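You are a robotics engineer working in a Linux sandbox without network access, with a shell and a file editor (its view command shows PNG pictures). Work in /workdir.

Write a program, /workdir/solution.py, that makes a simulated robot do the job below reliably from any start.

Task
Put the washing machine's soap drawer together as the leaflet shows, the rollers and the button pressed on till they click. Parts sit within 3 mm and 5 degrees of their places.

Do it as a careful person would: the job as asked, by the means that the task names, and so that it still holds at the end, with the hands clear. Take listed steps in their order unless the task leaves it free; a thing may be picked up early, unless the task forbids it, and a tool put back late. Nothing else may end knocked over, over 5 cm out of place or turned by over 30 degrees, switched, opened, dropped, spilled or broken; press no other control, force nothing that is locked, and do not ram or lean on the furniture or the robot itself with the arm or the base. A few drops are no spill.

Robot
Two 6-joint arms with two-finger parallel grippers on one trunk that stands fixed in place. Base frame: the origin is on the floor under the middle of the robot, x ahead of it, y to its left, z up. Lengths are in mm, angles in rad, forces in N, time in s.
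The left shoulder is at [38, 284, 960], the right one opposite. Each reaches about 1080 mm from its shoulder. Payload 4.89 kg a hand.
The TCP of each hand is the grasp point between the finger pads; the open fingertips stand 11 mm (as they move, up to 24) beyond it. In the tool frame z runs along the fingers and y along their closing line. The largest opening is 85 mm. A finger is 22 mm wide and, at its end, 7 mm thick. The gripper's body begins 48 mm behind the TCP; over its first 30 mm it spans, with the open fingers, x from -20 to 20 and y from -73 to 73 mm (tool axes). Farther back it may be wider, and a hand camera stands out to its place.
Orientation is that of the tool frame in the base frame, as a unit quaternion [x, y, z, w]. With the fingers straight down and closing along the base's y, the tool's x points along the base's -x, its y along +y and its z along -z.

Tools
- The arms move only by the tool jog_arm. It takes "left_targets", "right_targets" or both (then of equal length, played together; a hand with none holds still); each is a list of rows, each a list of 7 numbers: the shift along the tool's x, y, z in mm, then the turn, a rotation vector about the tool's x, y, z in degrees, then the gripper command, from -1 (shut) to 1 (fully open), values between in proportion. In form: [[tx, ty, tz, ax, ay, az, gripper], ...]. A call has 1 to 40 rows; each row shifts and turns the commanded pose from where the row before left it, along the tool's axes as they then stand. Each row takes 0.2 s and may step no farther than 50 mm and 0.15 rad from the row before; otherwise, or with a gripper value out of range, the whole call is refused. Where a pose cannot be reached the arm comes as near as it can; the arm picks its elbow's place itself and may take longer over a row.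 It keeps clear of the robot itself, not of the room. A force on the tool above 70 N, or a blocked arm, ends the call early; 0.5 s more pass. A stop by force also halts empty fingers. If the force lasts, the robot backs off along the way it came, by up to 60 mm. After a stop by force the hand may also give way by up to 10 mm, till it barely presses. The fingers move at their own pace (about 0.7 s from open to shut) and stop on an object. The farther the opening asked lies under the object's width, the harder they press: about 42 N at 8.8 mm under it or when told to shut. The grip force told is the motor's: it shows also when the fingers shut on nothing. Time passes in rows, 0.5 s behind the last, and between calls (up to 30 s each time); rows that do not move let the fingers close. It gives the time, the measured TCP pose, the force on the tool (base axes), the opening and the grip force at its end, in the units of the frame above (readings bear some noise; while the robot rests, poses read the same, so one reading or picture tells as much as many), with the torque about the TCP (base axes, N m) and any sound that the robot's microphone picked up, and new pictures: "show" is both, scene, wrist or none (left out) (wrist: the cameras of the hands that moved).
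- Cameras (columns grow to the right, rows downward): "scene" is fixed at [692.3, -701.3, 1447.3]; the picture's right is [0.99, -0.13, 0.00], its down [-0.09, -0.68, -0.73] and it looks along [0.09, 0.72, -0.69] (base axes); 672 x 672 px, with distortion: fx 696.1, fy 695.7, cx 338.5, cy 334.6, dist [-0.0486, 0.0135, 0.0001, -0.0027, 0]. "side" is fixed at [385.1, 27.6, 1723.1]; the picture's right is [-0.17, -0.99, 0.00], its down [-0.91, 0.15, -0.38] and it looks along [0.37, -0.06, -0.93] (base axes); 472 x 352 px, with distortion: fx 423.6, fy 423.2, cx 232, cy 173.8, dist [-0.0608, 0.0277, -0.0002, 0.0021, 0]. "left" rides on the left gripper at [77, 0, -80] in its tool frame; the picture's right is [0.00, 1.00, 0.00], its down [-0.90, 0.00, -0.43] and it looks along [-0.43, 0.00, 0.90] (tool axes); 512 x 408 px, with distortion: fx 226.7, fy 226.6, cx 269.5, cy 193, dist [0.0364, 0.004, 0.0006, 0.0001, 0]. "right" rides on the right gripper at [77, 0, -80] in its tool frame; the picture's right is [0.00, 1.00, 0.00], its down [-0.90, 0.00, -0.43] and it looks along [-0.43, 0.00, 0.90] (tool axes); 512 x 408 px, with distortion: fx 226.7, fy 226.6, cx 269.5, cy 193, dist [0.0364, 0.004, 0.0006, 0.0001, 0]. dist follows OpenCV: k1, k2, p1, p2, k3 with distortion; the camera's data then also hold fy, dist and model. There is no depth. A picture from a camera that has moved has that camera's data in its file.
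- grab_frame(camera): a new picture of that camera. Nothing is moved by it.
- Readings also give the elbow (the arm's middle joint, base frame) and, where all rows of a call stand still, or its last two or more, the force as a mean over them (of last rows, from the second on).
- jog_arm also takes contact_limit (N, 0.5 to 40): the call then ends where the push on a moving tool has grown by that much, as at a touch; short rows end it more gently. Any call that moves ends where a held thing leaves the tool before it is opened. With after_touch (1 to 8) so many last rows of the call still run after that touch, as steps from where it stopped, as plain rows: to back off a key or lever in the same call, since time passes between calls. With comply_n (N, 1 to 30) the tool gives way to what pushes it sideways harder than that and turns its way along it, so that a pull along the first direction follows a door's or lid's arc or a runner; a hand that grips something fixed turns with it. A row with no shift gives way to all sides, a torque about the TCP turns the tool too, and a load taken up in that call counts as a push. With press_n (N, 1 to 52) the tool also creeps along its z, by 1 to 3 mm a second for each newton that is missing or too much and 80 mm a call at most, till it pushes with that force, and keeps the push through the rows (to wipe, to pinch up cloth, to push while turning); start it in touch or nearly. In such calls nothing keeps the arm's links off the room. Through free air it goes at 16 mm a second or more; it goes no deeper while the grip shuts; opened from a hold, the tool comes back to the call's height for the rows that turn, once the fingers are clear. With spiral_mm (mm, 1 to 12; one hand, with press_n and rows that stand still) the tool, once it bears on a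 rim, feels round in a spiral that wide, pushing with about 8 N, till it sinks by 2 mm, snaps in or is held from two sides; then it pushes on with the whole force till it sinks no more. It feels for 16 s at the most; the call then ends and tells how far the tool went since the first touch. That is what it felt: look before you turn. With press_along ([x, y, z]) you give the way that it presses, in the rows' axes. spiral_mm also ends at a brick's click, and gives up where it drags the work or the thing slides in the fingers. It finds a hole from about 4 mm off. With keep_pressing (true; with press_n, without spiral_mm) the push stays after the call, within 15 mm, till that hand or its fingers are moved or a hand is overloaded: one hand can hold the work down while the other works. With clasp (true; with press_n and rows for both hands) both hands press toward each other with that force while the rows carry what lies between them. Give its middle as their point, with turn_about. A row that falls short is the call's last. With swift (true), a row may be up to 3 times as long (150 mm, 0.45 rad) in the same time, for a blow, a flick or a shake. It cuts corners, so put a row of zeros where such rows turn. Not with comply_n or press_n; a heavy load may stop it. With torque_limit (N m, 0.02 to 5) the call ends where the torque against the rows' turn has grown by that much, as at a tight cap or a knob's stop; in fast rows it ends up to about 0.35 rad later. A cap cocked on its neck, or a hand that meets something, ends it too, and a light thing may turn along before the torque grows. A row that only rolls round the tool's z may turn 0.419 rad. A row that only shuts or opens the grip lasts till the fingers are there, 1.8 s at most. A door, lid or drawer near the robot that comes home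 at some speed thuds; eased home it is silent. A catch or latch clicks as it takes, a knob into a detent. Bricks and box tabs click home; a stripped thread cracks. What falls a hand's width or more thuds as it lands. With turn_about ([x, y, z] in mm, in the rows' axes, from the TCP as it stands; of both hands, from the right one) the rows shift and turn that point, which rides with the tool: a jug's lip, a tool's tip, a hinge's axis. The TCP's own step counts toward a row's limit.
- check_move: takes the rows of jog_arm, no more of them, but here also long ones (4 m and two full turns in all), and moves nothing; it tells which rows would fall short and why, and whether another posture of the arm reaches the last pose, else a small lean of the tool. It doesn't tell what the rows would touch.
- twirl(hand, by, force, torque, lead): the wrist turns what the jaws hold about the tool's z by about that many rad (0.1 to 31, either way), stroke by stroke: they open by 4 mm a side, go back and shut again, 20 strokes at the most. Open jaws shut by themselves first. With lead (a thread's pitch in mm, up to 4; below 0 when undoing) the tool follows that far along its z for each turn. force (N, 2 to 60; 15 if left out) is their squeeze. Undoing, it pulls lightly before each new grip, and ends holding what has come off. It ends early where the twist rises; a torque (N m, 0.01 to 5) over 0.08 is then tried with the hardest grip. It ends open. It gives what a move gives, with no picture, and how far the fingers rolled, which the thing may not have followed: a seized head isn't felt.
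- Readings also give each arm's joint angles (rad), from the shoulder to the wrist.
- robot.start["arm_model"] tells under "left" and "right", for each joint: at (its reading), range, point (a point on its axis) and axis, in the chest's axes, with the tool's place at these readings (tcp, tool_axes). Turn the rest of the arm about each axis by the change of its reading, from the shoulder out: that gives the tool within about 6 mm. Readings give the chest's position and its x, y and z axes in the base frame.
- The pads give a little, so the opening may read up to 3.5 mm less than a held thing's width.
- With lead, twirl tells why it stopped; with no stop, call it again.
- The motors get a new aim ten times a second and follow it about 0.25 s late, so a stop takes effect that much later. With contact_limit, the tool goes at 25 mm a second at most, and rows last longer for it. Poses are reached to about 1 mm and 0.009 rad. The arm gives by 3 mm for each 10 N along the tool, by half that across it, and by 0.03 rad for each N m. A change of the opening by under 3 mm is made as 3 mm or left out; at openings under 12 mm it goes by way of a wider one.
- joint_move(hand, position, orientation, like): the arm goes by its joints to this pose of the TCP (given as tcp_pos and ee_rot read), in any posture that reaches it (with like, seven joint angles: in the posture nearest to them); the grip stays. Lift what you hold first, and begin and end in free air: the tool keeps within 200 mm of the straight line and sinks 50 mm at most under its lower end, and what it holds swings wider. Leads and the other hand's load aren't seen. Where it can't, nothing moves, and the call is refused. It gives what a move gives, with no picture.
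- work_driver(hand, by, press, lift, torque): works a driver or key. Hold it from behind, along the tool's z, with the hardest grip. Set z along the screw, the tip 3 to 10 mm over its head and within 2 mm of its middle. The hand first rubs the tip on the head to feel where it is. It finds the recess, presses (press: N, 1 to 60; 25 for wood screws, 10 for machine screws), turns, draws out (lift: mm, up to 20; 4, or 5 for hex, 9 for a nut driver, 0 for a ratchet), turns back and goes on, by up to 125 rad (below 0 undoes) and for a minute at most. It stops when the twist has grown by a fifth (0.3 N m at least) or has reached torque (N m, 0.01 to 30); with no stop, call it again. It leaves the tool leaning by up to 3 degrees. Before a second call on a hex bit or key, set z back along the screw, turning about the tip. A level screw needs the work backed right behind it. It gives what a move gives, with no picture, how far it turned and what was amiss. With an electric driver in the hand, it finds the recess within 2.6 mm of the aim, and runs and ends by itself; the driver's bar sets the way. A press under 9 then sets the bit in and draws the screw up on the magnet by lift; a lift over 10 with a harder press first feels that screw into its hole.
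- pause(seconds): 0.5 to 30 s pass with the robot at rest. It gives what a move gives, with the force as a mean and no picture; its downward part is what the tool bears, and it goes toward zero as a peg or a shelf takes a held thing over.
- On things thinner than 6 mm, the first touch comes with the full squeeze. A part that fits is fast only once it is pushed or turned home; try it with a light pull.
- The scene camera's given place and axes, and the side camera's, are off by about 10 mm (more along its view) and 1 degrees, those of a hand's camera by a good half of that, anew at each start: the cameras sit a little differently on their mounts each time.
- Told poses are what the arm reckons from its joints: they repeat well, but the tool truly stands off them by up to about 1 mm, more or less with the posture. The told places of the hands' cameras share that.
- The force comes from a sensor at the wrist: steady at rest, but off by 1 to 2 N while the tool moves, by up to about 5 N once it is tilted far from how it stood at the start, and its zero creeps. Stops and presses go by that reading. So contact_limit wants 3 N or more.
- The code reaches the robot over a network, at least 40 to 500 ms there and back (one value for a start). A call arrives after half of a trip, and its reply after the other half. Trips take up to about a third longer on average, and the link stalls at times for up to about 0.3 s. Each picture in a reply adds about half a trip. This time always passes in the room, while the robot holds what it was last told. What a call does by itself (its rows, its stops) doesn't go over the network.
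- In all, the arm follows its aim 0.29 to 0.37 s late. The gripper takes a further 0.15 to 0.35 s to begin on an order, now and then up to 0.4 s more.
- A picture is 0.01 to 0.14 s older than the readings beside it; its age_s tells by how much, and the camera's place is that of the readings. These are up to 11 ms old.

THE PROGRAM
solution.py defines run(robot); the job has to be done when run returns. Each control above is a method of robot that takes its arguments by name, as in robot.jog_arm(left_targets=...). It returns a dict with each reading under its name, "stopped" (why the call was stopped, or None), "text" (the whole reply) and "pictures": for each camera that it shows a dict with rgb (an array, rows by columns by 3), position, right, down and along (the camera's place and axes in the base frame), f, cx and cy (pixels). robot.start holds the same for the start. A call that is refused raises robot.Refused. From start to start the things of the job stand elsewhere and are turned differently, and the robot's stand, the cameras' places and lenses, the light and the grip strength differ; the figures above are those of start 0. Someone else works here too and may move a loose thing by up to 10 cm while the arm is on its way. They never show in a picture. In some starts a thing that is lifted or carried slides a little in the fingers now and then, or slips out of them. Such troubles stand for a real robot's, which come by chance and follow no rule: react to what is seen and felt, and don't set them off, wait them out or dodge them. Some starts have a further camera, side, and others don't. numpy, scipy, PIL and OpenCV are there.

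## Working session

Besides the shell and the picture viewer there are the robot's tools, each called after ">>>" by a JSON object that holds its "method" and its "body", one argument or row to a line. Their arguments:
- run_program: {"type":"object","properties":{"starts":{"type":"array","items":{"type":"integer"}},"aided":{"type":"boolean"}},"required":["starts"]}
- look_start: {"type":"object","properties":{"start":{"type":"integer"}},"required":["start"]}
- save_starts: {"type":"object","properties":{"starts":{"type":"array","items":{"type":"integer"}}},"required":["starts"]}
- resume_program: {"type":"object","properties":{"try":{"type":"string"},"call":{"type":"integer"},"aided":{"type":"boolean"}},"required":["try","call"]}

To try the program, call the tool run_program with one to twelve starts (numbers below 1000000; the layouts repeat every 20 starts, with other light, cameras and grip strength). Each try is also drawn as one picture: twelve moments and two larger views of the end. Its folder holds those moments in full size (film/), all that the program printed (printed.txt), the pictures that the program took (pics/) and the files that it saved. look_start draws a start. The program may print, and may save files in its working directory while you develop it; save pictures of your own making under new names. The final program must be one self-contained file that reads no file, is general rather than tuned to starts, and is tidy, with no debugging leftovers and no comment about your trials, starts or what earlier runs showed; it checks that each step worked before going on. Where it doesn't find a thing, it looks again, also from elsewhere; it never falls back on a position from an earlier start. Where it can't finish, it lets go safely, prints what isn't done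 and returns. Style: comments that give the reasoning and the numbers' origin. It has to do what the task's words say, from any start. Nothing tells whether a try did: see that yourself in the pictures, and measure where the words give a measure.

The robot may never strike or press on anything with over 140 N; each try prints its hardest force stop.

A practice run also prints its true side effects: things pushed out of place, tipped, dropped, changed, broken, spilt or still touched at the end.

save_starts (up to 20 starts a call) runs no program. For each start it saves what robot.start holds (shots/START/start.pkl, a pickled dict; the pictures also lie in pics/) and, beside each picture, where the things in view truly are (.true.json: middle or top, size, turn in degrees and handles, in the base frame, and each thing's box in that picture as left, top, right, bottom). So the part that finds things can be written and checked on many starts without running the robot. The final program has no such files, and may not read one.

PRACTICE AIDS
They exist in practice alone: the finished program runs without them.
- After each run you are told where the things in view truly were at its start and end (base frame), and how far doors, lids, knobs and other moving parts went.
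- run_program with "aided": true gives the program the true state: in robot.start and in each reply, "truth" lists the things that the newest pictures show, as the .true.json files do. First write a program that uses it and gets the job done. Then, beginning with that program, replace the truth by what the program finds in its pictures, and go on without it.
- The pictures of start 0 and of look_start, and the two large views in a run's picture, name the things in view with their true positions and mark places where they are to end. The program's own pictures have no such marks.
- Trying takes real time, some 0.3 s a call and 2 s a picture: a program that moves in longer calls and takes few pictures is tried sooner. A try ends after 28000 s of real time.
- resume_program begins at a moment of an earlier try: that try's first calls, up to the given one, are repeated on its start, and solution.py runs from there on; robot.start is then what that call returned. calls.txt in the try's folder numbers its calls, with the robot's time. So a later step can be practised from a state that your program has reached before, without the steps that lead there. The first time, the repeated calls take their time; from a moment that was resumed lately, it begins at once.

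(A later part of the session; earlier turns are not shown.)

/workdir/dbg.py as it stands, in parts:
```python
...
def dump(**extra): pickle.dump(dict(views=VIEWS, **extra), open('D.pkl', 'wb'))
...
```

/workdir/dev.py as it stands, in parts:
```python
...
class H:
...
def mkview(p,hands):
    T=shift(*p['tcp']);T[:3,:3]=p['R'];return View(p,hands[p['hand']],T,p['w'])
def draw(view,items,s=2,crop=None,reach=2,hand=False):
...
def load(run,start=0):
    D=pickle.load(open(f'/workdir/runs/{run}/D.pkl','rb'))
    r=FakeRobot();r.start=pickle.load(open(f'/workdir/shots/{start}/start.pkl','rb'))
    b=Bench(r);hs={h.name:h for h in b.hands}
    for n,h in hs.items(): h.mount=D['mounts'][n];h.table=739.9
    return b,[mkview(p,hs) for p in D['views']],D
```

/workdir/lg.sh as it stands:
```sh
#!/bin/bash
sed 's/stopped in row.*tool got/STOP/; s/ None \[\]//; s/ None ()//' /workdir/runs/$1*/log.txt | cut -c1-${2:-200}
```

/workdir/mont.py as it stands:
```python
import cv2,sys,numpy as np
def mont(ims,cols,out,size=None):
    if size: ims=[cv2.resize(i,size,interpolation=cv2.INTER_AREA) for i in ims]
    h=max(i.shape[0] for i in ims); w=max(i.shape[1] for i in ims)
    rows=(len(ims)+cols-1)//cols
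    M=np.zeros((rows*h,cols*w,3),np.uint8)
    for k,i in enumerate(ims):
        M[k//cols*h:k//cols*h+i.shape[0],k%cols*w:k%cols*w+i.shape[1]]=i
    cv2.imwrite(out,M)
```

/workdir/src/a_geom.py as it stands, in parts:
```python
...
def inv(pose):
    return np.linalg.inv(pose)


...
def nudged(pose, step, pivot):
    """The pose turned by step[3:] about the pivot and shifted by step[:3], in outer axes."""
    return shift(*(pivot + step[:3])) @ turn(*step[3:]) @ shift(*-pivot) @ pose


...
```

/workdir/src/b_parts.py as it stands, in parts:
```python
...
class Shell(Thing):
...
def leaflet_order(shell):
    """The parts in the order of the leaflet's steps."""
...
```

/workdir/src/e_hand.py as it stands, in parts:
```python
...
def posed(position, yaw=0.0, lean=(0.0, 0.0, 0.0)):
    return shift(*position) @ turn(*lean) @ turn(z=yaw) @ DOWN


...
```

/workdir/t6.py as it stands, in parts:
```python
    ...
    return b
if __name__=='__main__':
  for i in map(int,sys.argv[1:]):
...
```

```bash
cd /workdir && sed -n '/===== button/,$p' runs/016_start110/log.txt | sed 's/stopped in row.*tool got/STOP/' | cut -c1-220 | head -40; for r in 101 105 123; do echo "#### $r"; grep -B22 -A6 "stopped " runs/016_start$r/log.txt | grep -v "^--" | sed 's/stopped in row.*tool got/STOP/'| cut -c1-200 | grep -A8 -B12 "left the tool" | head -40; done
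```

```text
[98] ===== button right 1.06 <-0.0 0.0 28.3 yaw 0.0 lean [ 0. -0.]>
[99] confirm 0.68 0.68 76 <727.06 -279.41 745.86 yaw -0.16 rv [-0. -0.]>
[100] confirm 0.00 0.00 92 <727.77 -280.18 746.16 yaw -0.15 rv [-0. -0.]>
[100] TROUBLE button it is not where it was
[103] look for button ((0.77 0.77 0.96 277 <774.90 -359.72 743.04 yaw 0.00 rv [-0. -0.]>) (0.34 0.34 0.63 276 <768.69 -359.77 744.41 yaw 0.60 rv [-0. -0.]>))
[103] ===== button right 1.36 <-0.0 0.0 28.3 yaw 0.0 lean [ 0. -0.]>
[104] confirm 0.70 0.70 76 <774.32 -359.73 744.74 yaw 0.00 rv [ 0. -0.]>
[105] confirm 0.95 0.95 92 <774.05 -359.58 745.25 yaw -0.77 rv [ 0. -0.]>
[105] met [ 0.13 -0.09  7.81  0.11  0.01  0.26] [ 0.  -0.4  1.7]
[105] TROUBLE button the fingers met something
[108] look for button ((0.68 0.68 0.97 239 <774.73 -359.49 744.09 yaw -0.51 rv [ 0. -0.]>) (0.00 0.57 0.00 211 <782.29 -236.73 740.71 yaw 1.29 rv [ 2.17 21.15]>))
[108] ===== button right 1.21 <-0.0 0.0 28.3 yaw 0.0 lean [ 0. -0.]>
[109] confirm 0.76 0.76 79 <774.41 -359.50 745.21 yaw -0.31 rv [ 0. -0.]>
[110] confirm 0.96 0.96 92 <774.15 -359.62 745.21 yaw 0.41 rv [ 0.   -0.01]>
[110] met [ 0.23 -0.83  8.39  0.23  0.01 -0.12] [0.7 0.1 1.1]
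[110] TROUBLE button the fingers met something
[113] look for button ((0.67 0.67 0.97 238 <774.66 -359.67 744.21 yaw -0.42 rv [ 0. -0.]>) (0.00 0.55 0.00 211 <781.86 -237.61 742.46 yaw -1.01 rv [ 1.54 20.52]>))
[113] ===== button right 1.27 <-0.0 0.0 28.3 yaw 0.0 lean [ 0. -0.]>
[114] confirm 0.74 0.74 80 <774.30 -359.61 745.43 yaw -0.35 rv [ 0. -0.]>
[115] confirm 0.93 0.93 92 <774.19 -359.67 745.29 yaw -1.11 rv [ 0.   -0.01]>
[115] met [-0.44  0.75  7.92 -0.    0.12 -0.01] [ 0.  -0.5  1. ]
[115] TROUBLE button the fingers met something
[118] look for button ((0.71 0.71 0.97 235 <774.95 -359.43 743.01 yaw -0.07 rv [ 0. -0.]>) (0.00 0.56 0.00 213 <782.33 -237.40 741.51 yaw -0.12 rv [ 0.59 19.65]>))
[118] ===== button right 1.34 <-0.0 0.0 28.3 yaw 0.0 lean [ 0. -0.]>
[119] confirm 0.74 0.74 78 <774.52 -359.56 744.72 yaw 0.26 rv [ 0. -0.]>
[120] confirm 0.96 0.96 92 <774.38 -359.55 744.81 yaw -0.70 rv [ 0.   -0.01]>
[120] met [ 0.32 -0.35  8.42 -0.24 -0.33 -0.12] [0.2 0.7 1.2]
[120] TROUBLE button the fingers met something
[123] look for button ((0.68 0.68 0.98 235 <774.90 -359.45 743.56 yaw -0.10 rv [ 0. -0.]>) (0.00 0.63 0.00 216 <782.14 -237.13 741.29 yaw 0.82 rv [ 1.29 21.2 ]>))
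[123] ===== button right 1.18 <-0.0 0.0 28.3 yaw 0.0 lean [ 0. -0.]>
[124] confirm 0.75 0.75 77 <774.74 -359.54 744.96 yaw 0.00 rv [ 0. -0.]>
[125] confirm 0.96 0.96 92 <774.63 -359.57 744.84 yaw -0.84 rv [ 0.   -0.01]>
[125] met [ 0.33 -0.03  8.46  0.11  0.01 -0.06] [-0.4 -0.3  0.6]
[125] TROUBLE button the fingers met something
#### 101
[33]    push <695.9 -15.3 818.5 yaw 1.5 lean [-0.5 -0.2]> [-1.7 -0.7 12.7] 0 56.70
[33]    push <696.0 -15.2 821.6 yaw 1.5 lean [-0.5 -0.1]> [-4.1 -3.4 23.6] 0 43.80
[33]    push <696.1 -15.5 821.3 yaw 1.4 lean [-0.3 -0.2]> [-3.8 -2.2 26.1] 0 43.80
[33]    push <695.8 -15.5 818.3 yaw 1.4 lean [-0.1 -0.3]> [-1.1 -1.5 27.4] 0 43.80
[33]    push <695.6 -15.6 816.2 yaw 1.4 lean [-0.1 -0.3]> [-1.3 -1.5 27. ] 0 43.80
[33]    push <695.7 -15.1 814.0 yaw 1.4 lean [-0.1 -0.3]> [-1.5 -1.5 26.8] 0 43.80
[33]    push <695.7 -15.4 811.7 yaw 1.5 lean [ 0.1 -0.5]> [-0.5 -0.4 27. ] 0 43.80
[33]    push <695.7 -15.2 809.4 yaw 1.4 lean [-0.1 -0.3]> [-1.2 -1.6 28.4] 0 43.80
[33]    push <695.7 -15.2 809.4 yaw 1.4 lean [-0.1 -0.3]> [-1.2 -1.6 28.4] 0 43.80
[33]    push <695.7 -15.2 809.3 yaw 1.4 lean [-0.1 -0.3]> [-2.1  0.1 32.2] 0 44.10
[33]    push <696.0 -15.5 806.8 yaw 1.4 lean [ 0.2 -0.6]> [-1.6 -0.9 31.5] 0 53.50
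[33] pressed -2.49 [-1.6 -0.9 31.5] 0
[33] stopped stopped in row 3 (right hand): the held thing left the tool; the commanded pose is now the measured one <695.3 -15.2 840.2 yaw 1.4 lean [ 0.5 -0.6]> 46.50 ()
[33] TROUBLE pink insert the right hand did not get there: stopped in row 3 (right hand): the held thing left the tool; the commanded pose is now the measured one
[35] shell 0.96 1366 [ 0.01 -0.85  0.53 -0.02 -0.01 -0.09]
[35] inspect 0.96 0.99 426 [ 0.71  0.04  0.26 -0.33  0.24 -0.12]
[35] checkpoint 77 blue insert
[35] ===== blue insert left 1.24 <-0.0 0.0 47.7 yaw -90.0 lean [-0. -0.]>
[36] confirm 0.98 0.98 242 <824.41 214.29 744.13 yaw 0.01 rv [-0.03 -0.01]>
[37] confirm 0.97 0.97 332 <824.30 214.15 744.33 yaw -0.02 rv [-0.06 -0.01]>
[37] gripped 56.00 [-0.2  0.5  1.6] [ 0.27 -0.93  0.37  0.19 -0.24  0.32]
[38] held 0.94 299 [-0.63  0.14  0.58 -0.04 -0.41  0.25] 56.00
#### 105
[33]    push <805.0 -88.9 823.8 yaw -6.7 lean [ 0.1 -0.5]> [-3.3 -1.3 25.4] 0 34.70
[33]    push <805.1 -88.9 819.6 yaw -6.7 lean [-0.  -0.5]> [-1.9 -2.  24. ] 0 46.80
[33]    push <805.1 -89.3 819.2 yaw -6.7 lean [ 0.2 -0.6]> [-1.  -2.6 27.1] 0 31.60
[33]    push <804.9 -88.8 818.5 yaw -6.8 lean [-0.  -0.7]> [-2.4 -1.6 30.4] 0 32.80
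[33]    push <804.7 -88.7 816.0 yaw -6.7 lean [-0.2 -0.8]> [-1.8 -1.  30.6] 0 32.80
[33]    push <805.0 -88.8 813.7 yaw -6.8 lean [-0.  -0.7]> [-2.1 -1.8 30.1] 0 32.80
[33]    push <804.7 -89.1 811.0 yaw -6.7 lean [ 0.2 -0.8]> [-1.   0.7 30. ] 0 32.40
[33]    push <804.7 -89.1 811.0 yaw -6.7 lean [ 0.2 -0.8]> [-1.   0.7 30. ] 0 32.40
[33]    push <805.0 -89.0 810.1 yaw -6.7 lean [-0.2 -0.8]> [-1.2 -1.  33.2] 0 32.80
[33]    push <805.2 -89.1 809.8 yaw -6.7 lean [-0.2 -0.8]> [ 0.  -0.5 37.1] 0 33.50
[33]    push <805.2 -89.3 809.6 yaw -6.7 lean [-0.2 -0.8]> [-1.7 -0.7 40.9] 0 33.90
[33] pressed -1.16 [-1.7 -0.7 40.9] 0
[33] stopped stopped in row 3 (right hand): the held thing left the tool; the commanded pose is now the measured one <804.4 -90.7 805.9 yaw -6.8 lean [-0.3 -0.4]> 33.10 ()
[33] TROUBLE pink insert the right hand did not get there: stopped in row 3 (right hand): the held thing left the tool; the commanded pose is now the measured one
[35] shell 0.94 1319 [ 0.65  6.92  0.24 -0.   -0.01  0.26]
[35] inspect 0.93 0.99 502 [ 0.94  0.32  0.01  0.16 -0.19  0.01]
[35] checkpoint 79 blue insert
[35] ===== blue insert left 1.30 <-0.0 0.0 55.8 yaw 0.0 lean [ 0. -0.]>
[36] confirm 0.97 0.97 230 <837.48 111.74 743.87 yaw 2.53 rv [-0.02 -0.02]>
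[37] confirm 0.98 0.98 328 <837.70 111.63 744.08 yaw 2.62 rv [-0.03 -0.04]>
[37] gripped 44.10 [-0.1  0.4  0.4] [ 0.3   0.11 -0.61  0.04 -0.17  0.02]
[38] held 0.96 303 [-0.    0.22  0.08  0.11 -0.41 -0.02] 44.10
#### 123
[40]    push <746.8 26.6 823.2 yaw 2.2 lean [-0.3 -0.5]> [-3.6 -1.5 25.3] 0 34.80
[40]    push <746.9 25.8 818.6 yaw 2.1 lean [-0.3 -0.3]> [-4.1 -3.4 22.5] 0 38.40
[40]    push <746.7 25.3 818.2 yaw 2.1 lean [-0.3 -0.5]> [-2.4 -1.6 25.6] 0 31.70
[40]    push <746.3 25.6 816.2 yaw 2.1 lean [-0.2 -0.7]> [-1.5 -1.6 27. ] 0 31.70
[40]    push <746.3 25.6 813.9 yaw 2.1 lean [-0.1 -0.7]> [-1.1 -1.7 27.1] 0 31.70
[40]    push <746.3 25.7 812.0 yaw 2.1 lean [-0.1 -0.7]> [-2.2 -0.6 27.9] 0 31.70
[40]    push <746.5 25.8 810.4 yaw 2.1 lean [-0.1 -0.7]> [-2.2 -0.2 30.3] 0 31.70
[40]    push <746.5 25.8 810.4 yaw 2.1 lean [-0.1 -0.7]> [-2.2 -0.2 30.3] 0 31.70
[40]    push <746.5 25.5 810.1 yaw 2.1 lean [-0.1 -0.7]> [-0.2 -0.6 33.7] 0 31.90
[40]    push <746.8 25.7 809.8 yaw 2.1 lean [-0.4 -0.7]> [-0.6 -0.8 36.8] 0 32.40
[40]    push <747.0 23.3 808.9 yaw 2.2 lean [-0.8 -0.6]> [ -2.4 -13.5  43.2] 0 32.90
[40] pressed -1.55 [ -2.4 -13.5  43.2] 0
[40] stopped stopped in row 1 (right hand): the held thing left the tool; the commanded pose is now the measured one <746.5 26.1 800.8 yaw 2.1 lean [-0.1 -0.8]> 36.70 ()
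[40] TROUBLE blue insert the right hand did not get there: stopped in row 1 (right hand): the held thing left the tool; the commanded pose is now the measured one
[42] shell 0.37 1174 [-0.77  0.89 -0.12  0.01 -0.05 -0.05]
[45] find shell ((0.90 639 <796.49 44.75 738.96 yaw 2.33 rv [ 0.04 -0.02]>) (0.90 563 <796.34 44.30 739.46 yaw 2.24 rv [-0.06 -0.07]>) (0.94 682 <796.21 44.45 739.27 yaw 2.32 rv [0.12 0.01]>))
[45] shell 0.92 1884 [ 0.13  0.1  -0.07 -0.1  -0.03  0.  ]
[45] TROUBLE blue insert the shell was moved
[47] shell 0.92 1154 [-0.16 -0.01  0.06 -0.02  0.04 -0.03]
[47] inspect 0.92 0.97 499 [ 0.37  0.48  0.56 -0.57  0.79 -0.03]
[47] checkpoint 113 tube in the pink insert
[47] ===== tube in the pink insert left 0.72 <-0.0 0.0 68.0 yaw 0.0 lean [ 0. -0.]>
```

```bash
cd /workdir && python - <<'E'
import glob,re,numpy as np
for f in sorted(glob.glob('runs/01[46]*/log.txt')):
    part=None
    for l in open(f):
        if '=====' in l: part=l.split('=====')[1].split('<')[0]
        m=re.match(r'\[(\d+)\] held (\S+) (\d+) \[(.*?)\]',l)
        if m:
            v=np.array(m[4].split(),float)
            if np.abs(v[:3]).max()>1.3 or np.abs(v[3:]).max()>1.6 or float(m[2])<0.6: print(f[5:17],part,l.strip())
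        if 'on a rim' in l or 'wedged?' in l: print(f[5:17],part,l.strip())
E
cat sv.py; cat dev.py
```

```text
014_start103  pink insert left 1.16  [38] held 0.69 301 [-0.09  0.25 -1.78  1.37 -1.65 -0.18] 56.80
014_start104  flap right 1.31  [82] held 1.00 52 [ 0.38  0.3   1.38 -0.03 -0.22  0.12] 4.00
014_start104  left roller right 1.61  [88] held 0.86 58 [-0.38 -0.33 -2.32 -0.04 -0.72 -0.  ] 17.30
014_start104  panel right 4.31  [111] held 0.69 123 [ 1.98  0.25 -0.89 -0.07 -0.46  0.21] 12.00
014_start104  panel right 4.31  [112] held 0.58 118 [ 0.77 -0.12  2.75  0.12 -1.95  0.13] 12.00
014_start104  panel right 4.31  [113] held 0.69 117 [ 0.17 -0.18  1.35  0.    0.04 -0.02] 12.00
016_start100  right roller right 2.80  [96] wedged? [-0.7  0.3 -1.1]
016_start100  right roller right 2.80  [96] on a rim <-0.21 0.86 13.12 yaw 0.17 rv [-0.05 -0.07]>
016_start100  panel right 1.77  [118] wedged? [-0.3 -0.4 -0.1]
016_start100  panel right 1.77  [118] on a rim <0.76 0.04 53.54 yaw 0.21 rv [0.14 0.  ]>
016_start101  flap right 1.13  [80] held 0.94 53 [-0.2  -0.08 -0.32  0.37 -7.7  -0.18] 3.80
016_start102  panel right 1.72  [106] held 0.80 108 [-0.89  0.36  1.38  0.02  0.84  0.1 ] 12.10
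016_start106  right roller right 2.44  [93] wedged? [ 0.8  0.  -0.6]
016_start106  right roller right 2.44  [93] on a rim <-0.31 0.44 13.26 yaw -0.21 rv [0.13 0.2 ]>
016_start108  flap right 3.88  [84] wedged? [-0.1 -0.4 -0.5]
016_start108  flap right 3.88  [84] on a rim <0.52 -0.21 31.26 yaw 0.16 rv [0.05 0.22]>
016_start110  tube in the blue insert left 0.96  [49] held 0.87 92 [ 0.38  0.09  1.44 -0.04 -0.15  0.01] 15.50
016_start111  flap right 1.31  [78] held 0.86 63 [-0.17  0.24  8.84 -0.04 -7.89  0.07] 3.90
import sys,pickle,cv2,numpy as np
from mont import mont
D=pickle.load(open(f'/workdir/runs/{sys.argv[1]}/D.pkl','rb'));ks=list(map(int,sys.argv[3:]));s=float(sys.argv[2])
ims=[cv2.putText(cv2.resize(np.ascontiguousarray(D['views'][k]['rgb'][::-1,::-1,::-1]),None,fx=s,fy=s,interpolation=cv2.INTER_CUBIC),str(k),(5,30),0,1,(0,0,255),2) for k in ks]
mont(ims,max(1,min(len(ks),int(2000/(512*s)))),'/workdir/v/a.png')
import glob,pickle,sys,time,types
for f in sorted(glob.glob('/workdir/src/*.py')): exec(compile(open(f).read(),f,'exec'))
from mont import mont
np.set_printoptions(precision=2,suppress=True,linewidth=200)
class H:
    def __init__(s): s.mount=np.eye(4)
def mkview(p,hands):
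    T=shift(*p['tcp']);T[:3,:3]=p['R'];return View(p,hands[p['hand']],T,p['w'])
def draw(view,items,s=2,crop=None,reach=2,hand=False):
    im=cv2.resize(view.rgb[:,:,::-1].clip(0,255).astype(np.uint8),None,fx=s,fy=s,interpolation=cv2.INTER_CUBIC)
    allp=[]
    for sh,pose in items:
        pts,ac,miss,h=measure_edges(sh,pose,view,reach,[o for o in items if o[1] is not pose])
        if not len(pts): continue
        for q,m,hh in zip(view.project(pts),miss,h):
            c=(0,255,0) if abs(m)<0.9 and hh>5 else (0,0,255);allp.append(q)
            cv2.circle(im,tuple(((q+0.5)*s-0.5).round().astype(int).tolist()),1,c,-1)
    if hand:
        sh=hand_shape(view.width)
        for q in view.project(apply(view.tool,sh.points[sh.edges_seen(apply(inv(view.tool),view.camera[:3,3]))])): cv2.circle(im,tuple(((q+0.5)*s-0.5).round().astype(int).tolist()),1,(0,255,255),-1)
    if crop and allp:
        c=((np.min(allp,0)+np.max(allp,0))/2*s).astype(int);im=cv2.getRectSubPix(im,(crop,crop),(float(c[0]),float(c[1])))
    return np.ascontiguousarray(im[::-1,::-1])
def ps(T): return '(%.2f %.2f %.2f) yaw %.2f rv %s'%(*T[:3,3],yaw_of(T),rotvec(T@turn(0,0,-yaw_of(T)))[:2])
def note(*a): pass
class FakeRobot: pass
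def load(run,start=0):
    D=pickle.load(open(f'/workdir/runs/{run}/D.pkl','rb'))
    r=FakeRobot();r.start=pickle.load(open(f'/workdir/shots/{start}/start.pkl','rb'))
    b=Bench(r);hs={h.name:h for h in b.hands}
    for n,h in hs.items(): h.mount=D['mounts'][n];h.table=739.9
    return b,[mkview(p,hs) for p in D['views']],D
```

```bash
cd /workdir && python sv.py 016_start101 1.3 79 80 82 83 84 87 && cp v/a.png v/a1.png && python sv.py 016_start111 1.3 77 78 79 80 81 83 && cp v/a.png v/a2.png
```

```text
(no output)
```

View /workdir/v/a1.png

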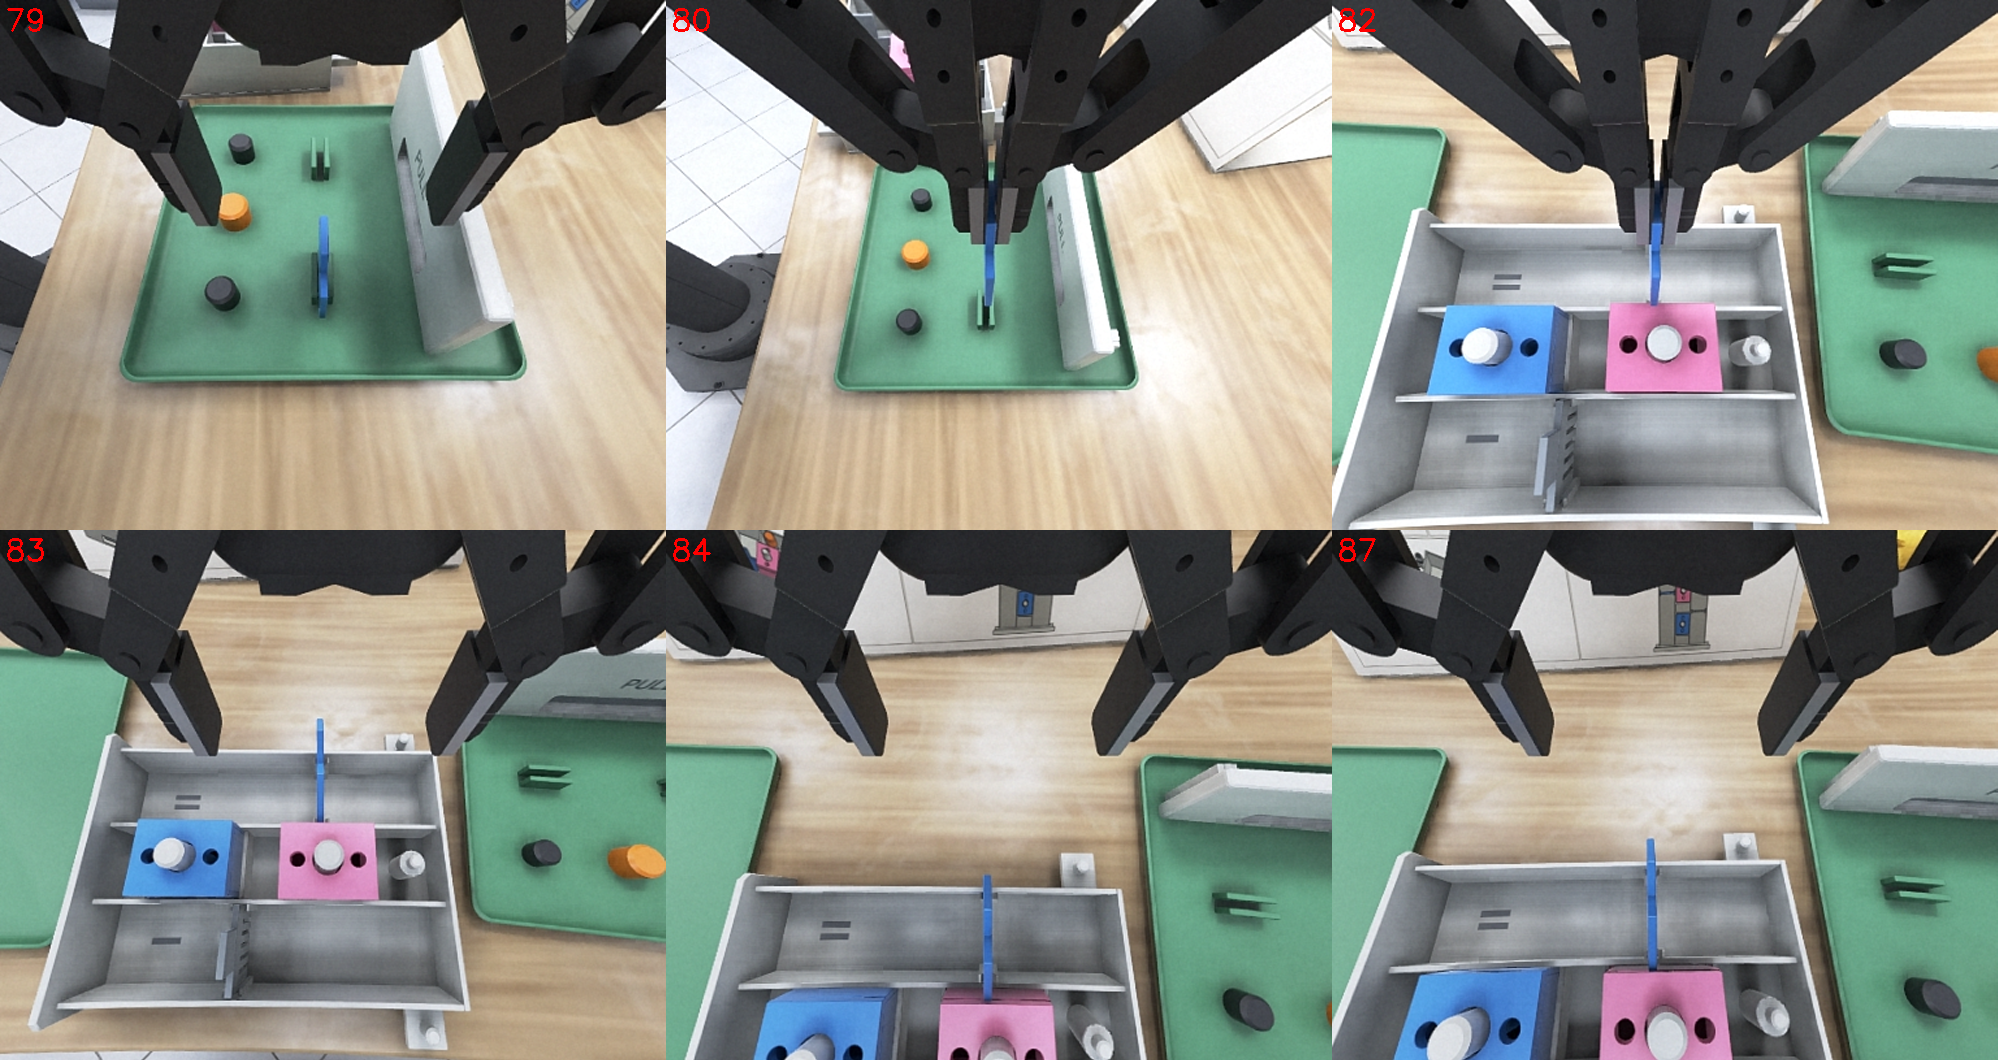

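View /workdir/v/a2.png

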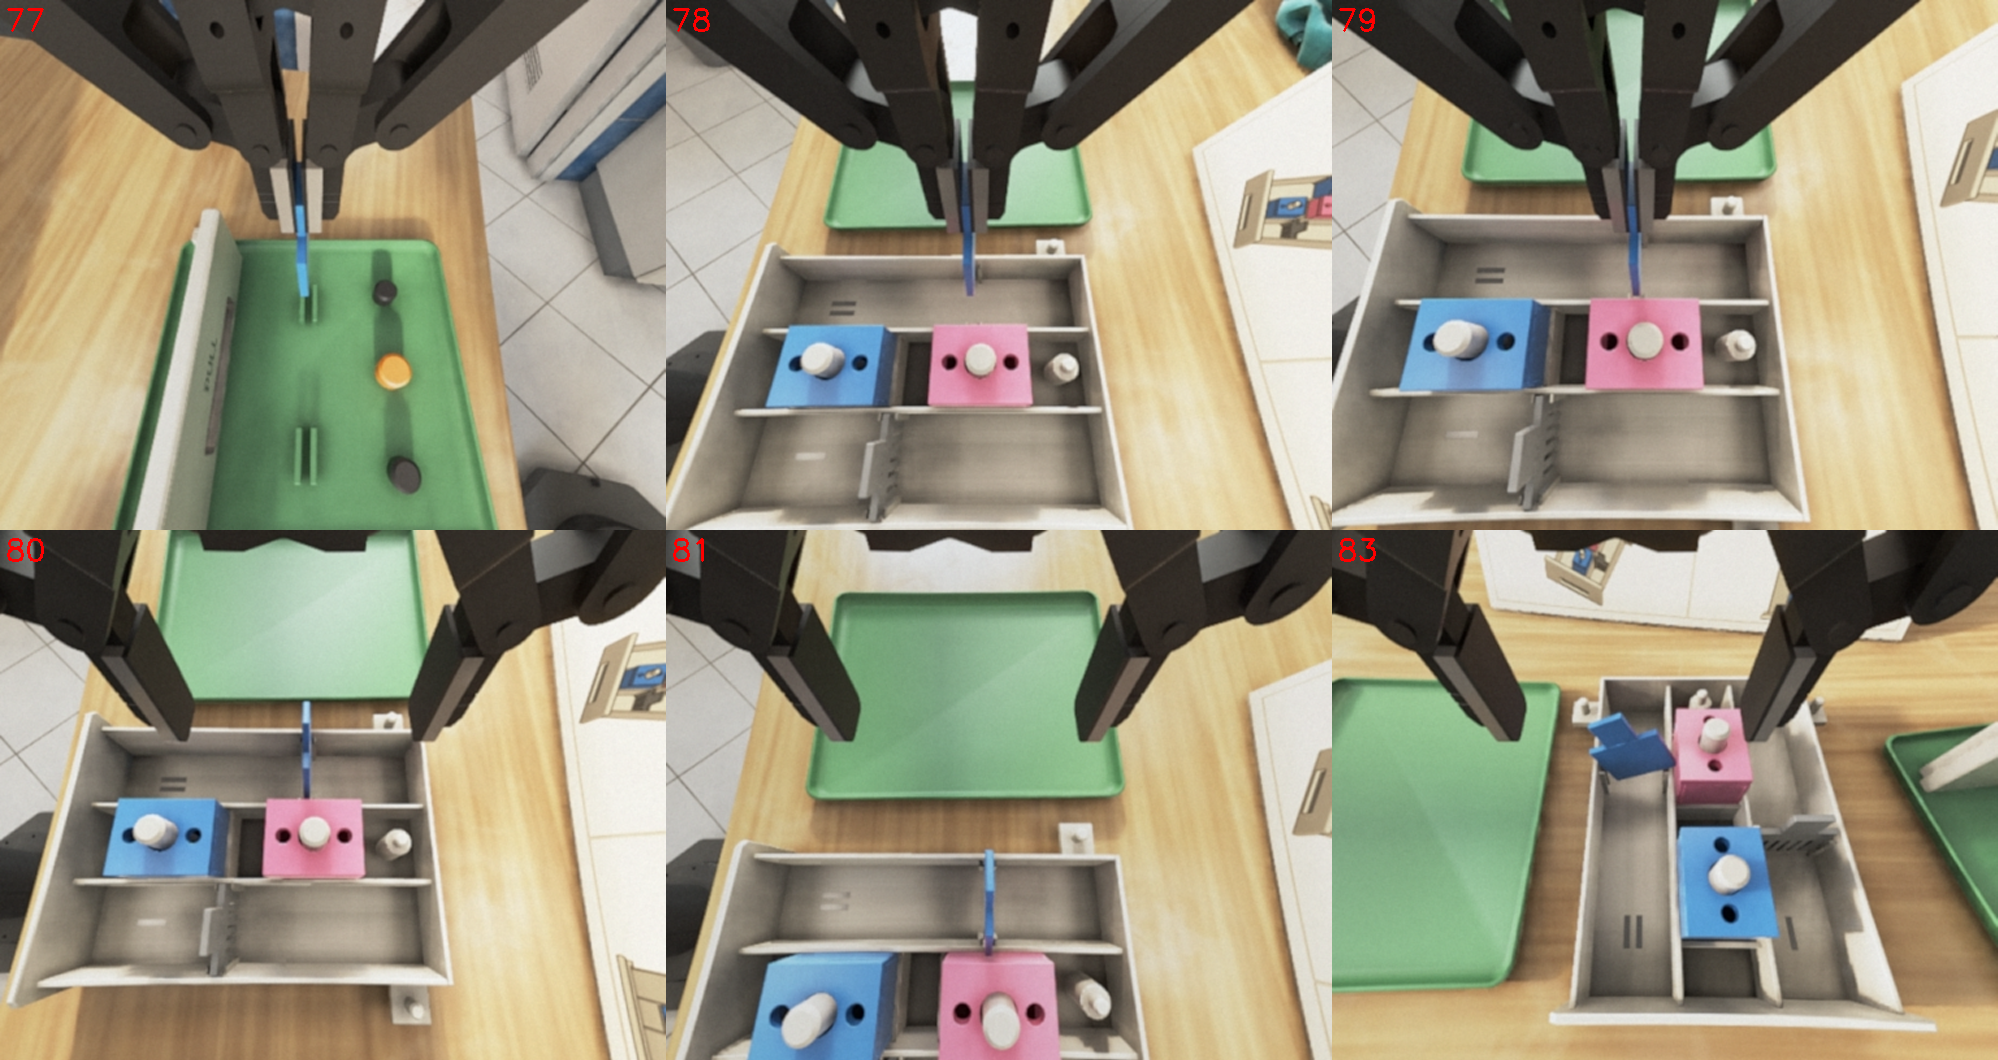

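```bash
cd /workdir && grep -E "=====|held|gripped|lowered|pushed" runs/014_start104/log.txt | sed 's/stopped in row.*tool got/STOP/' | cut -c1-130; python sv.py 014_start104 1.3 86 87 88 111 112 113
```

```text
[25] ===== pink insert left 1.28 <-0.0 0.0 55.8 yaw 0.0 lean [ 0. -0.]>
[27] gripped 44.00 [-0.1  0.2  1.5] [ 0.15 -0.07 -0.42 -0.19 -0.16  0.15]
[28] held 0.95 303 [-0.16  0.55  0.12 -0.16 -0.59  0.03] 44.00
[29] held 0.97 304 [ 0.32  0.09  0.03 -0.01 -0.   -0.19] 44.00
[30] held 0.95 303 [ 0.04 -0.13  0.15 -0.03  0.01 -0.01] 44.00
[30] lowered True <-0.08 0.05 19.72 yaw 0.08 rv [ 0.04 -0.1 ]> [ 0.1 -0.2  0. ] STOP
[30] pushed True <0.92 -0.44 0.01 yaw 0.08 rv [-0.16 -0.46]>
[32] ===== blue insert left 1.25 <-0.0 0.0 55.8 yaw 0.0 lean [ 0. -0.]>
[34] gripped 44.00 [0.  0.5 0.9] [-0.24 -0.42 -0.24  0.    0.3   0.05]
[35] held 0.98 303 [ 0.35  0.32  0.27  0.   -0.44  0.04] 44.00
[36] held 0.96 304 [-0.48 -0.1  -0.06  0.07  0.02 -0.12] 44.00
[37] held 0.98 304 [ 0.18  0.03  0.18 -0.07  0.29 -0.02] 44.00
[37] lowered True <0.31 -0.34 18.95 yaw 0.17 rv [0.08 0.05]> [ 0.6  0.  -1.9] STOP
[37] pushed True <1.14 -0.25 -0.45 yaw 0.17 rv [ 0.   -0.42]>
[39] ===== tube in the pink insert left 0.72 <-0.0 0.0 68.0 yaw 0.0 lean [ 0. -0.]>
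[41] gripped 16.00 [ 0.1 -0.2  1.1] [-0.05  0.28  0.3  -0.24  0.   -0.01]
[42] held 0.89 87 [ 0.23  0.71  0.15  0.22 -0.09  0.  ] 16.00
[43] held 0.90 84 [ 0.19 -0.28 -0.69 -0.02  0.01 -0.  ] 16.00
[44] held 0.92 84 [ 0.18  0.1  -0.16  0.18  0.07  0.01] 16.00
[44] lowered True <-0.26 0.67 0.83 yaw 0.14 rv [0.22 0.43]> [0.1 0.4 1. ] STOP
[44] pushed True <0.24 0.63 0.82 yaw 0.14 rv [0.08 0.04]>
[46] ===== tube in the blue insert left 0.72 <-0.0 0.0 68.0 yaw 0.0 lean [ 0. -0.]>
[48] gripped 16.00 [-0.2  0.1  0.4] [ 0.66 -0.4  -0.47 -0.24 -0.21 -0.41]
[49] held 0.97 91 [ 0.24  0.38 -0.41 -0.6  -0.15  0.01] 16.00
[50] held 0.96 89 [ 0.04  0.15 -0.25 -0.08  0.09 -0.  ] 16.00
[51] held 0.96 90 [-0.1   0.18  0.18  0.03 -0.05 -0.  ] 16.00
[51] lowered False <0.32 -0.20 0.93 yaw -0.04 rv [-0.06 -0.11]> [-0.5  0.6  3.9] None
[51] pushed True <0.54 -0.27 0.93 yaw -0.04 rv [-0.06 -0.11]>
[53] ===== pink cover left 2.51 <-0.0 0.0 27.8 yaw 0.0 lean [ 0. -0.]>
[55] gripped 44.00 [0.3 0.6 0.7] [ 0.01 -0.35 -0.2  -0.23  0.03  0.13]
[56] held 0.99 140 [ 0.22  0.37 -0.21 -0.17 -0.28  0.17] 44.00
[57] held 0.96 140 [ 0.33  0.21 -0.4  -0.02  0.19 -0.08] 44.00
[58] held 0.91 140 [-0.25 -0.01 -0.49 -0.03  0.14 -0.01] 44.00
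[58] lowered False <-0.01 0.50 4.97 yaw -0.09 rv [ 0.41 -0.07]> [-0.1 -0.5  0.8] None
[58] pushed True <-0.01 0.50 4.97 yaw -0.09 rv [ 0.41 -0.07]>
[60] ===== blue cover left 2.50 <-0.0 0.0 27.8 yaw 0.0 lean [ 0. -0.]>
[62] gripped 44.00 [-0.2  0.1  1.2] [ 0.01  0.19  0.13  0.22 -0.11  0.03]
[63] held 0.96 140 [ 0.13  0.36  0.66  0.05 -0.12 -0.07] 44.00
[64] held 0.88 140 [ 0.17  0.11 -0.08  0.04 -0.13  0.2 ] 44.00
[65] held 0.94 140 [ 0.35  0.05 -0.5   0.1   0.34  0.12] 44.00
[65] lowered False <-0.13 0.17 5.45 yaw -0.31 rv [-0.1   0.03]> [ 0.5  0.1 -0.2] None
[65] pushed True <-0.13 0.17 5.45 yaw -0.31 rv [-0.1   0.03]>
[70] ===== comb right 2.02 <-0.0 1.7 62.1 yaw -90.0 lean [-8. -0.]>
[72] gripped 4.00 [-0.2 -0.1  0.2] [-0.12  0.79 -0.21 -0.13 -0.07  0.05]
[73] held 0.88 58 [-0.3   0.28 -0.17 -0.   -0.28  0.11] 4.00
[74] held 0.81 58 [ 0.04 -0.18  0.46 -0.17  0.22  0.02] 4.00
[75] held 0.82 56 [-0.21  0.11 -0.12  0.04 -0.37  0.03] 4.00
[75] lowered False <-0.72 -0.16 0.11 yaw -0.12 rv [-0.07  0.17]> [-1.  -0.6  4.4] None
[75] pushed True <-1.01 -0.37 -0.08 yaw -0.05 rv [-0.32  0.24]>
[77] ===== flap right 1.31 <-0.0 0.0 60.8 yaw -90.0 lean [-0. -0.]>
[79] gripped 4.00 [ 0.1 -0.1  0.2] [ 0.28  0.44  0.   -0.15  0.01  0.15]
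[80] held 1.00 52 [-0.17  0.29  0.03  0.16 -0.26  0.08] 4.00
[81] held 1.00 52 [-0.29 -0.23 -0.05  0.   -0.27 -0.09] 4.00
[82] held 1.00 52 [ 0.38  0.3   1.38 -0.03 -0.22  0.12] 4.00
[82] lowered True <-0.01 0.63 1.58 yaw 0.14 rv [ 0.02 -0.04]> [-0.3  0.   0.9] STOP
[82] pushed True <-0.53 -0.04 1.28 yaw 0.14 rv [-0.73  0.14]>
[84] ===== left roller right 1.61 <-0.0 0.0 28.4 yaw 0.0 lean [ 0. -0.]>
[86] gripped 17.30 [0.2 0.2 0.7] [0.37 0.25 0.38 0.07 0.36 0.1 ]
[87] held 0.87 52 [-0.17  0.36 -0.05  0.04 -0.62  0.  ] 17.30
[88] held 0.86 58 [-0.38 -0.33 -2.32 -0.04 -0.72 -0.  ] 17.30
[89] held 0.74 54 [-0.34  0.15 -0.17  0.   -0.11  0.  ] 17.30
[89] lowered True <0.31 -0.19 1.79 yaw -0.12 rv [0.15 0.03]> [-0.5  0.   1.6] STOP
[89] pushed True <0.46 -0.04 0.69 yaw -0.11 rv [-0.   -0.15]>
[91] ===== right roller right 1.53 <-0.0 0.0 28.4 yaw 0.0 lean [ 0. -0.]>
[93] gripped 17.90 [0.3 0.1 0.3] [ 0.   -0.36  0.28  0.    0.12  0.11]
[94] held 0.90 59 [-0.07  0.26  0.21 -0.02 -0.47 -0.  ] 17.90
[95] held 0.83 59 [-0.47 -0.03 -0.08 -0.03 -0.14 -0.  ] 17.90
[96] held 0.81 59 [-0.12  0.06 -0.07  0.   -0.51  0.  ] 17.90
[96] lowered True <0.38 -0.23 11.07 yaw 0.02 rv [ 0.05 -0.36]> [0.  0.4 0.1] STOP
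[96] pushed True <0.71 -0.30 1.37 yaw 0.03 rv [-0.17 -0.62]>
[98] ===== button right 1.17 <-0.0 0.0 28.3 yaw 0.0 lean [ 0. -0.]>
[100] gripped 21.60 [-0.3  0.   1. ] [ 0.26  0.15  0.94  0.2   0.16 -0.03]
[101] held 0.95 63 [-0.1   0.31 -0.1   0.02 -0.86  0.  ] 21.60
[102] held 0.94 63 [ 0.35  0.1   0.38 -0.01 -0.13 -0.  ] 21.60
[103] held 0.92 64 [-0.05 -0.16 -0.2  -0.02 -0.   -0.  ] 21.60
[103] lowered True <0.16 0.28 2.36 yaw 0.03 rv [ 0.05 -0.26]> [0.2 0.  1.2] STOP
[103] pushed True <0.22 0.44 2.06 yaw 0.03 rv [-0.06 -0.27]>
[108] ===== panel right 4.31 <-4.5 5.3 80.6 yaw -90.0 lean [-16.  -0.]>
[110] gripped 12.00 [0.2 0.  0.3] [-0.16  0.65  0.1   0.14  0.04  0.03]
[111] held 0.69 123 [ 1.98  0.25 -0.89 -0.07 -0.46  0.21] 12.00
[112] held 0.58 118 [ 0.77 -0.12  2.75  0.12 -1.95  0.13] 12.00
[113] held 0.69 117 [ 0.17 -0.18  1.35  0.    0.04 -0.02] 12.00
[113] lowered True <-0.69 -1.19 6.27 yaw 0.03 rv [-0.38  0.05]> [-0.1  0.2 -2.1] STOP
[113] pushed True <-1.18 -0.23 2.35 yaw 0.02 rv [-0.3   0.14]>
```

View /workdir/v/a.png

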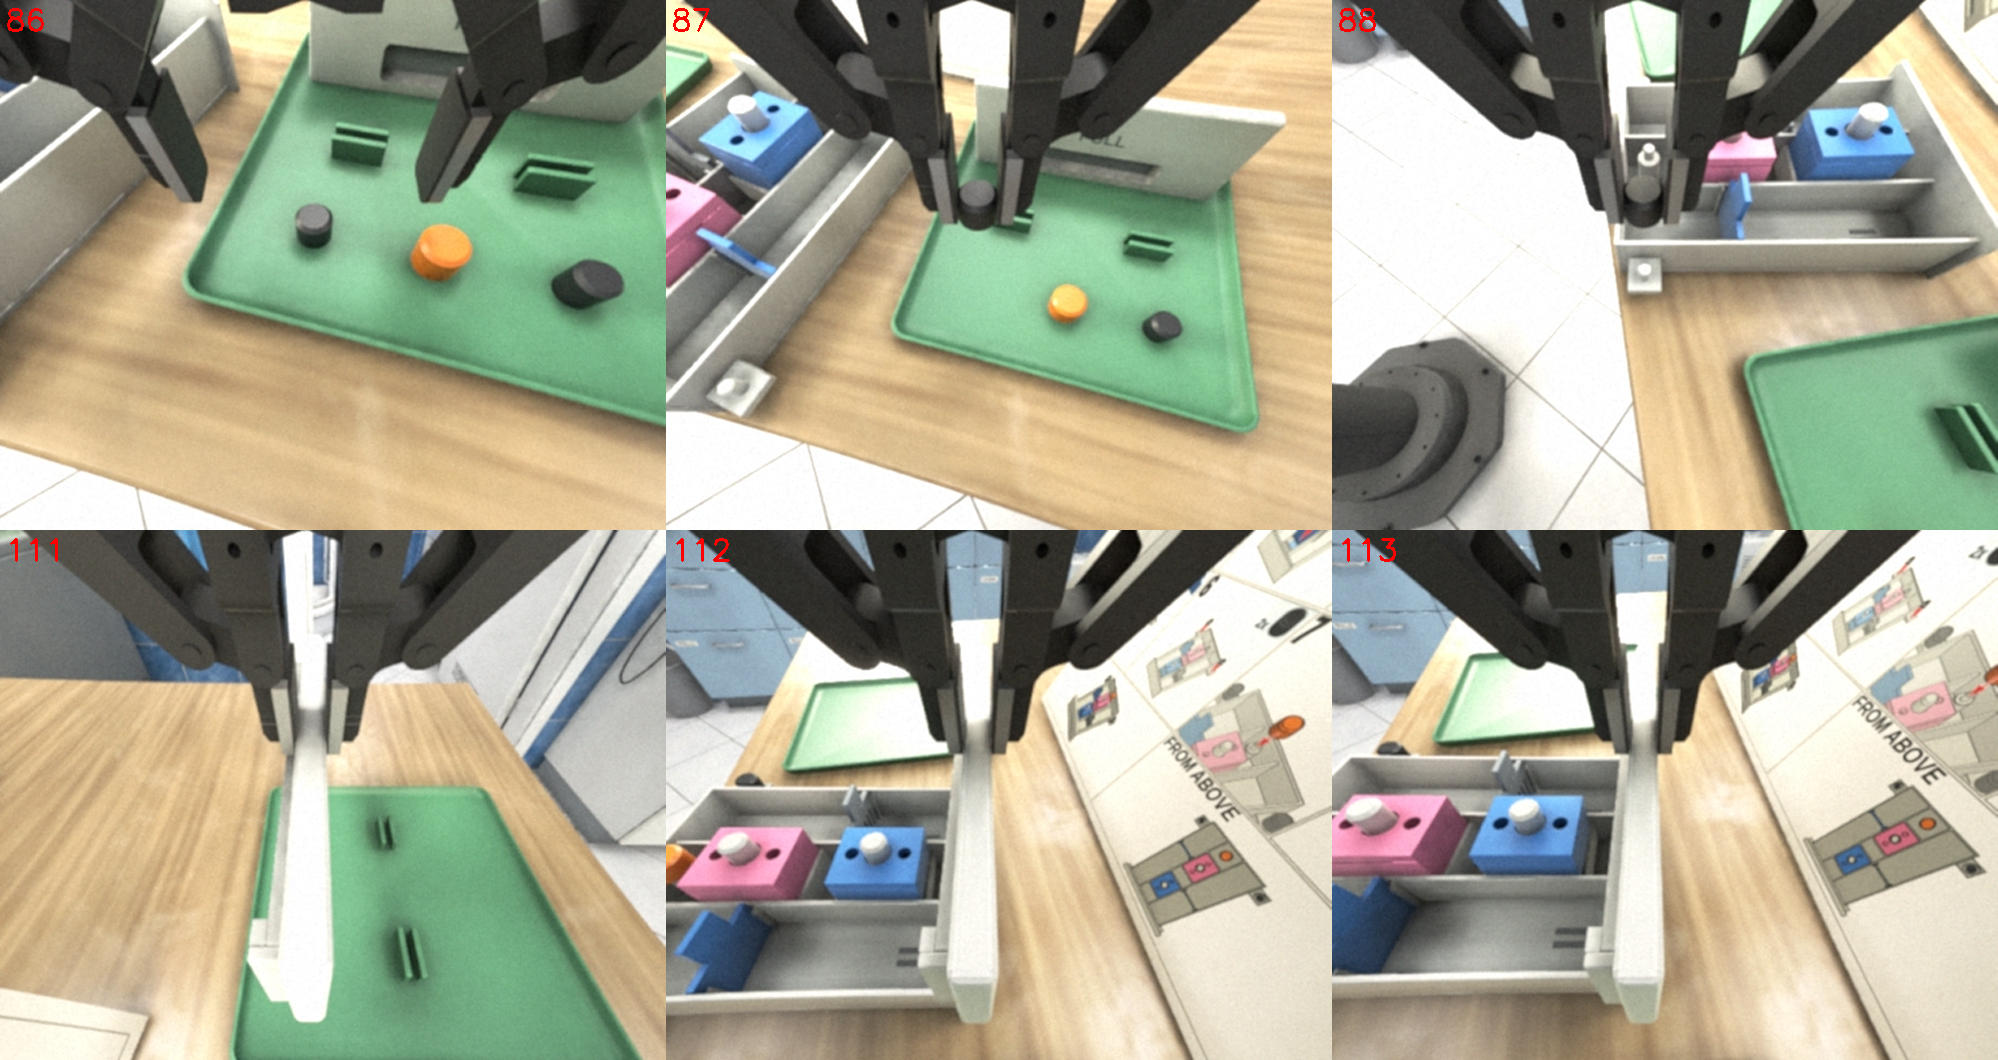

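```bash
cd /workdir && cat > t12.py <<'E'
# collects in-hand views with their prior held pose
from dev import *
import re
out=[]
for f in sorted(glob.glob('runs/01[46]*/log.txt')):
    run=f.split('/')[1]; b,views,D=load(run); 
    for l in open(f):
        m=re.match(r'\[\d+\] ===== (.*) (left|right) \S+ <(\S+) (\S+) (\S+) yaw (\S+) lean \[(.*?)\]>',l)
        if m: name=m[1]; grasp=posed([float(m[k]) for k in (3,4,5)],float(m[6]),[*np.array(m[7].split(),float),0]); k=0
        m=re.match(r'\[(\d+)\] gripped \S+ \[.*?\] \[(.*?)\]',l)
        if m:
            st=np.array(m[2].split(),float); tool=views[int(m[1])].tool
            R=tool[:3,:3]; missed=-np.r_[R.T@st[:3],R.T@st[3:]]
            held=nudged(inv(grasp),missed*[1,0,1,0,1,0],np.zeros(3))
        m=re.match(r'\[(\d+)\] held',l)
        if m:
            p=dict(D['views'][int(m[1])]); p['mount']=D['mounts'][p['hand']]
            out.append((run,int(m[1]),name,k,held,p)); k+=1
pickle.dump(out,open('held.pkl','wb')); print(len(out))
E
python t12.py; cat > t13.py <<'E'
from dev import *
data=pickle.load(open('held.pkl','rb'))
parts={p.name:p for p in leaflet_order(Shell('s','white'))}
def mk(p):
    h=H();h.mount=p['mount'];return mkview(p,{p['hand']:h})
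if __name__=='__main__':
    ims=[]
    for run,i,name,k,held,p in data:
        if name==sys.argv[1] and k==int(sys.argv[2]):
            v=mk(p); im=draw(v,[(parts[name].shape,v.tool@held)],s=2)
            ims.append(cv2.putText(np.ascontiguousarray(im[200:,340:660]),run[-3:],(5,30),0,1,(0,0,255),2))
    mont(ims[:12],6,'v/a.png')
E
python t13.py panel 1
```

```text
453
```

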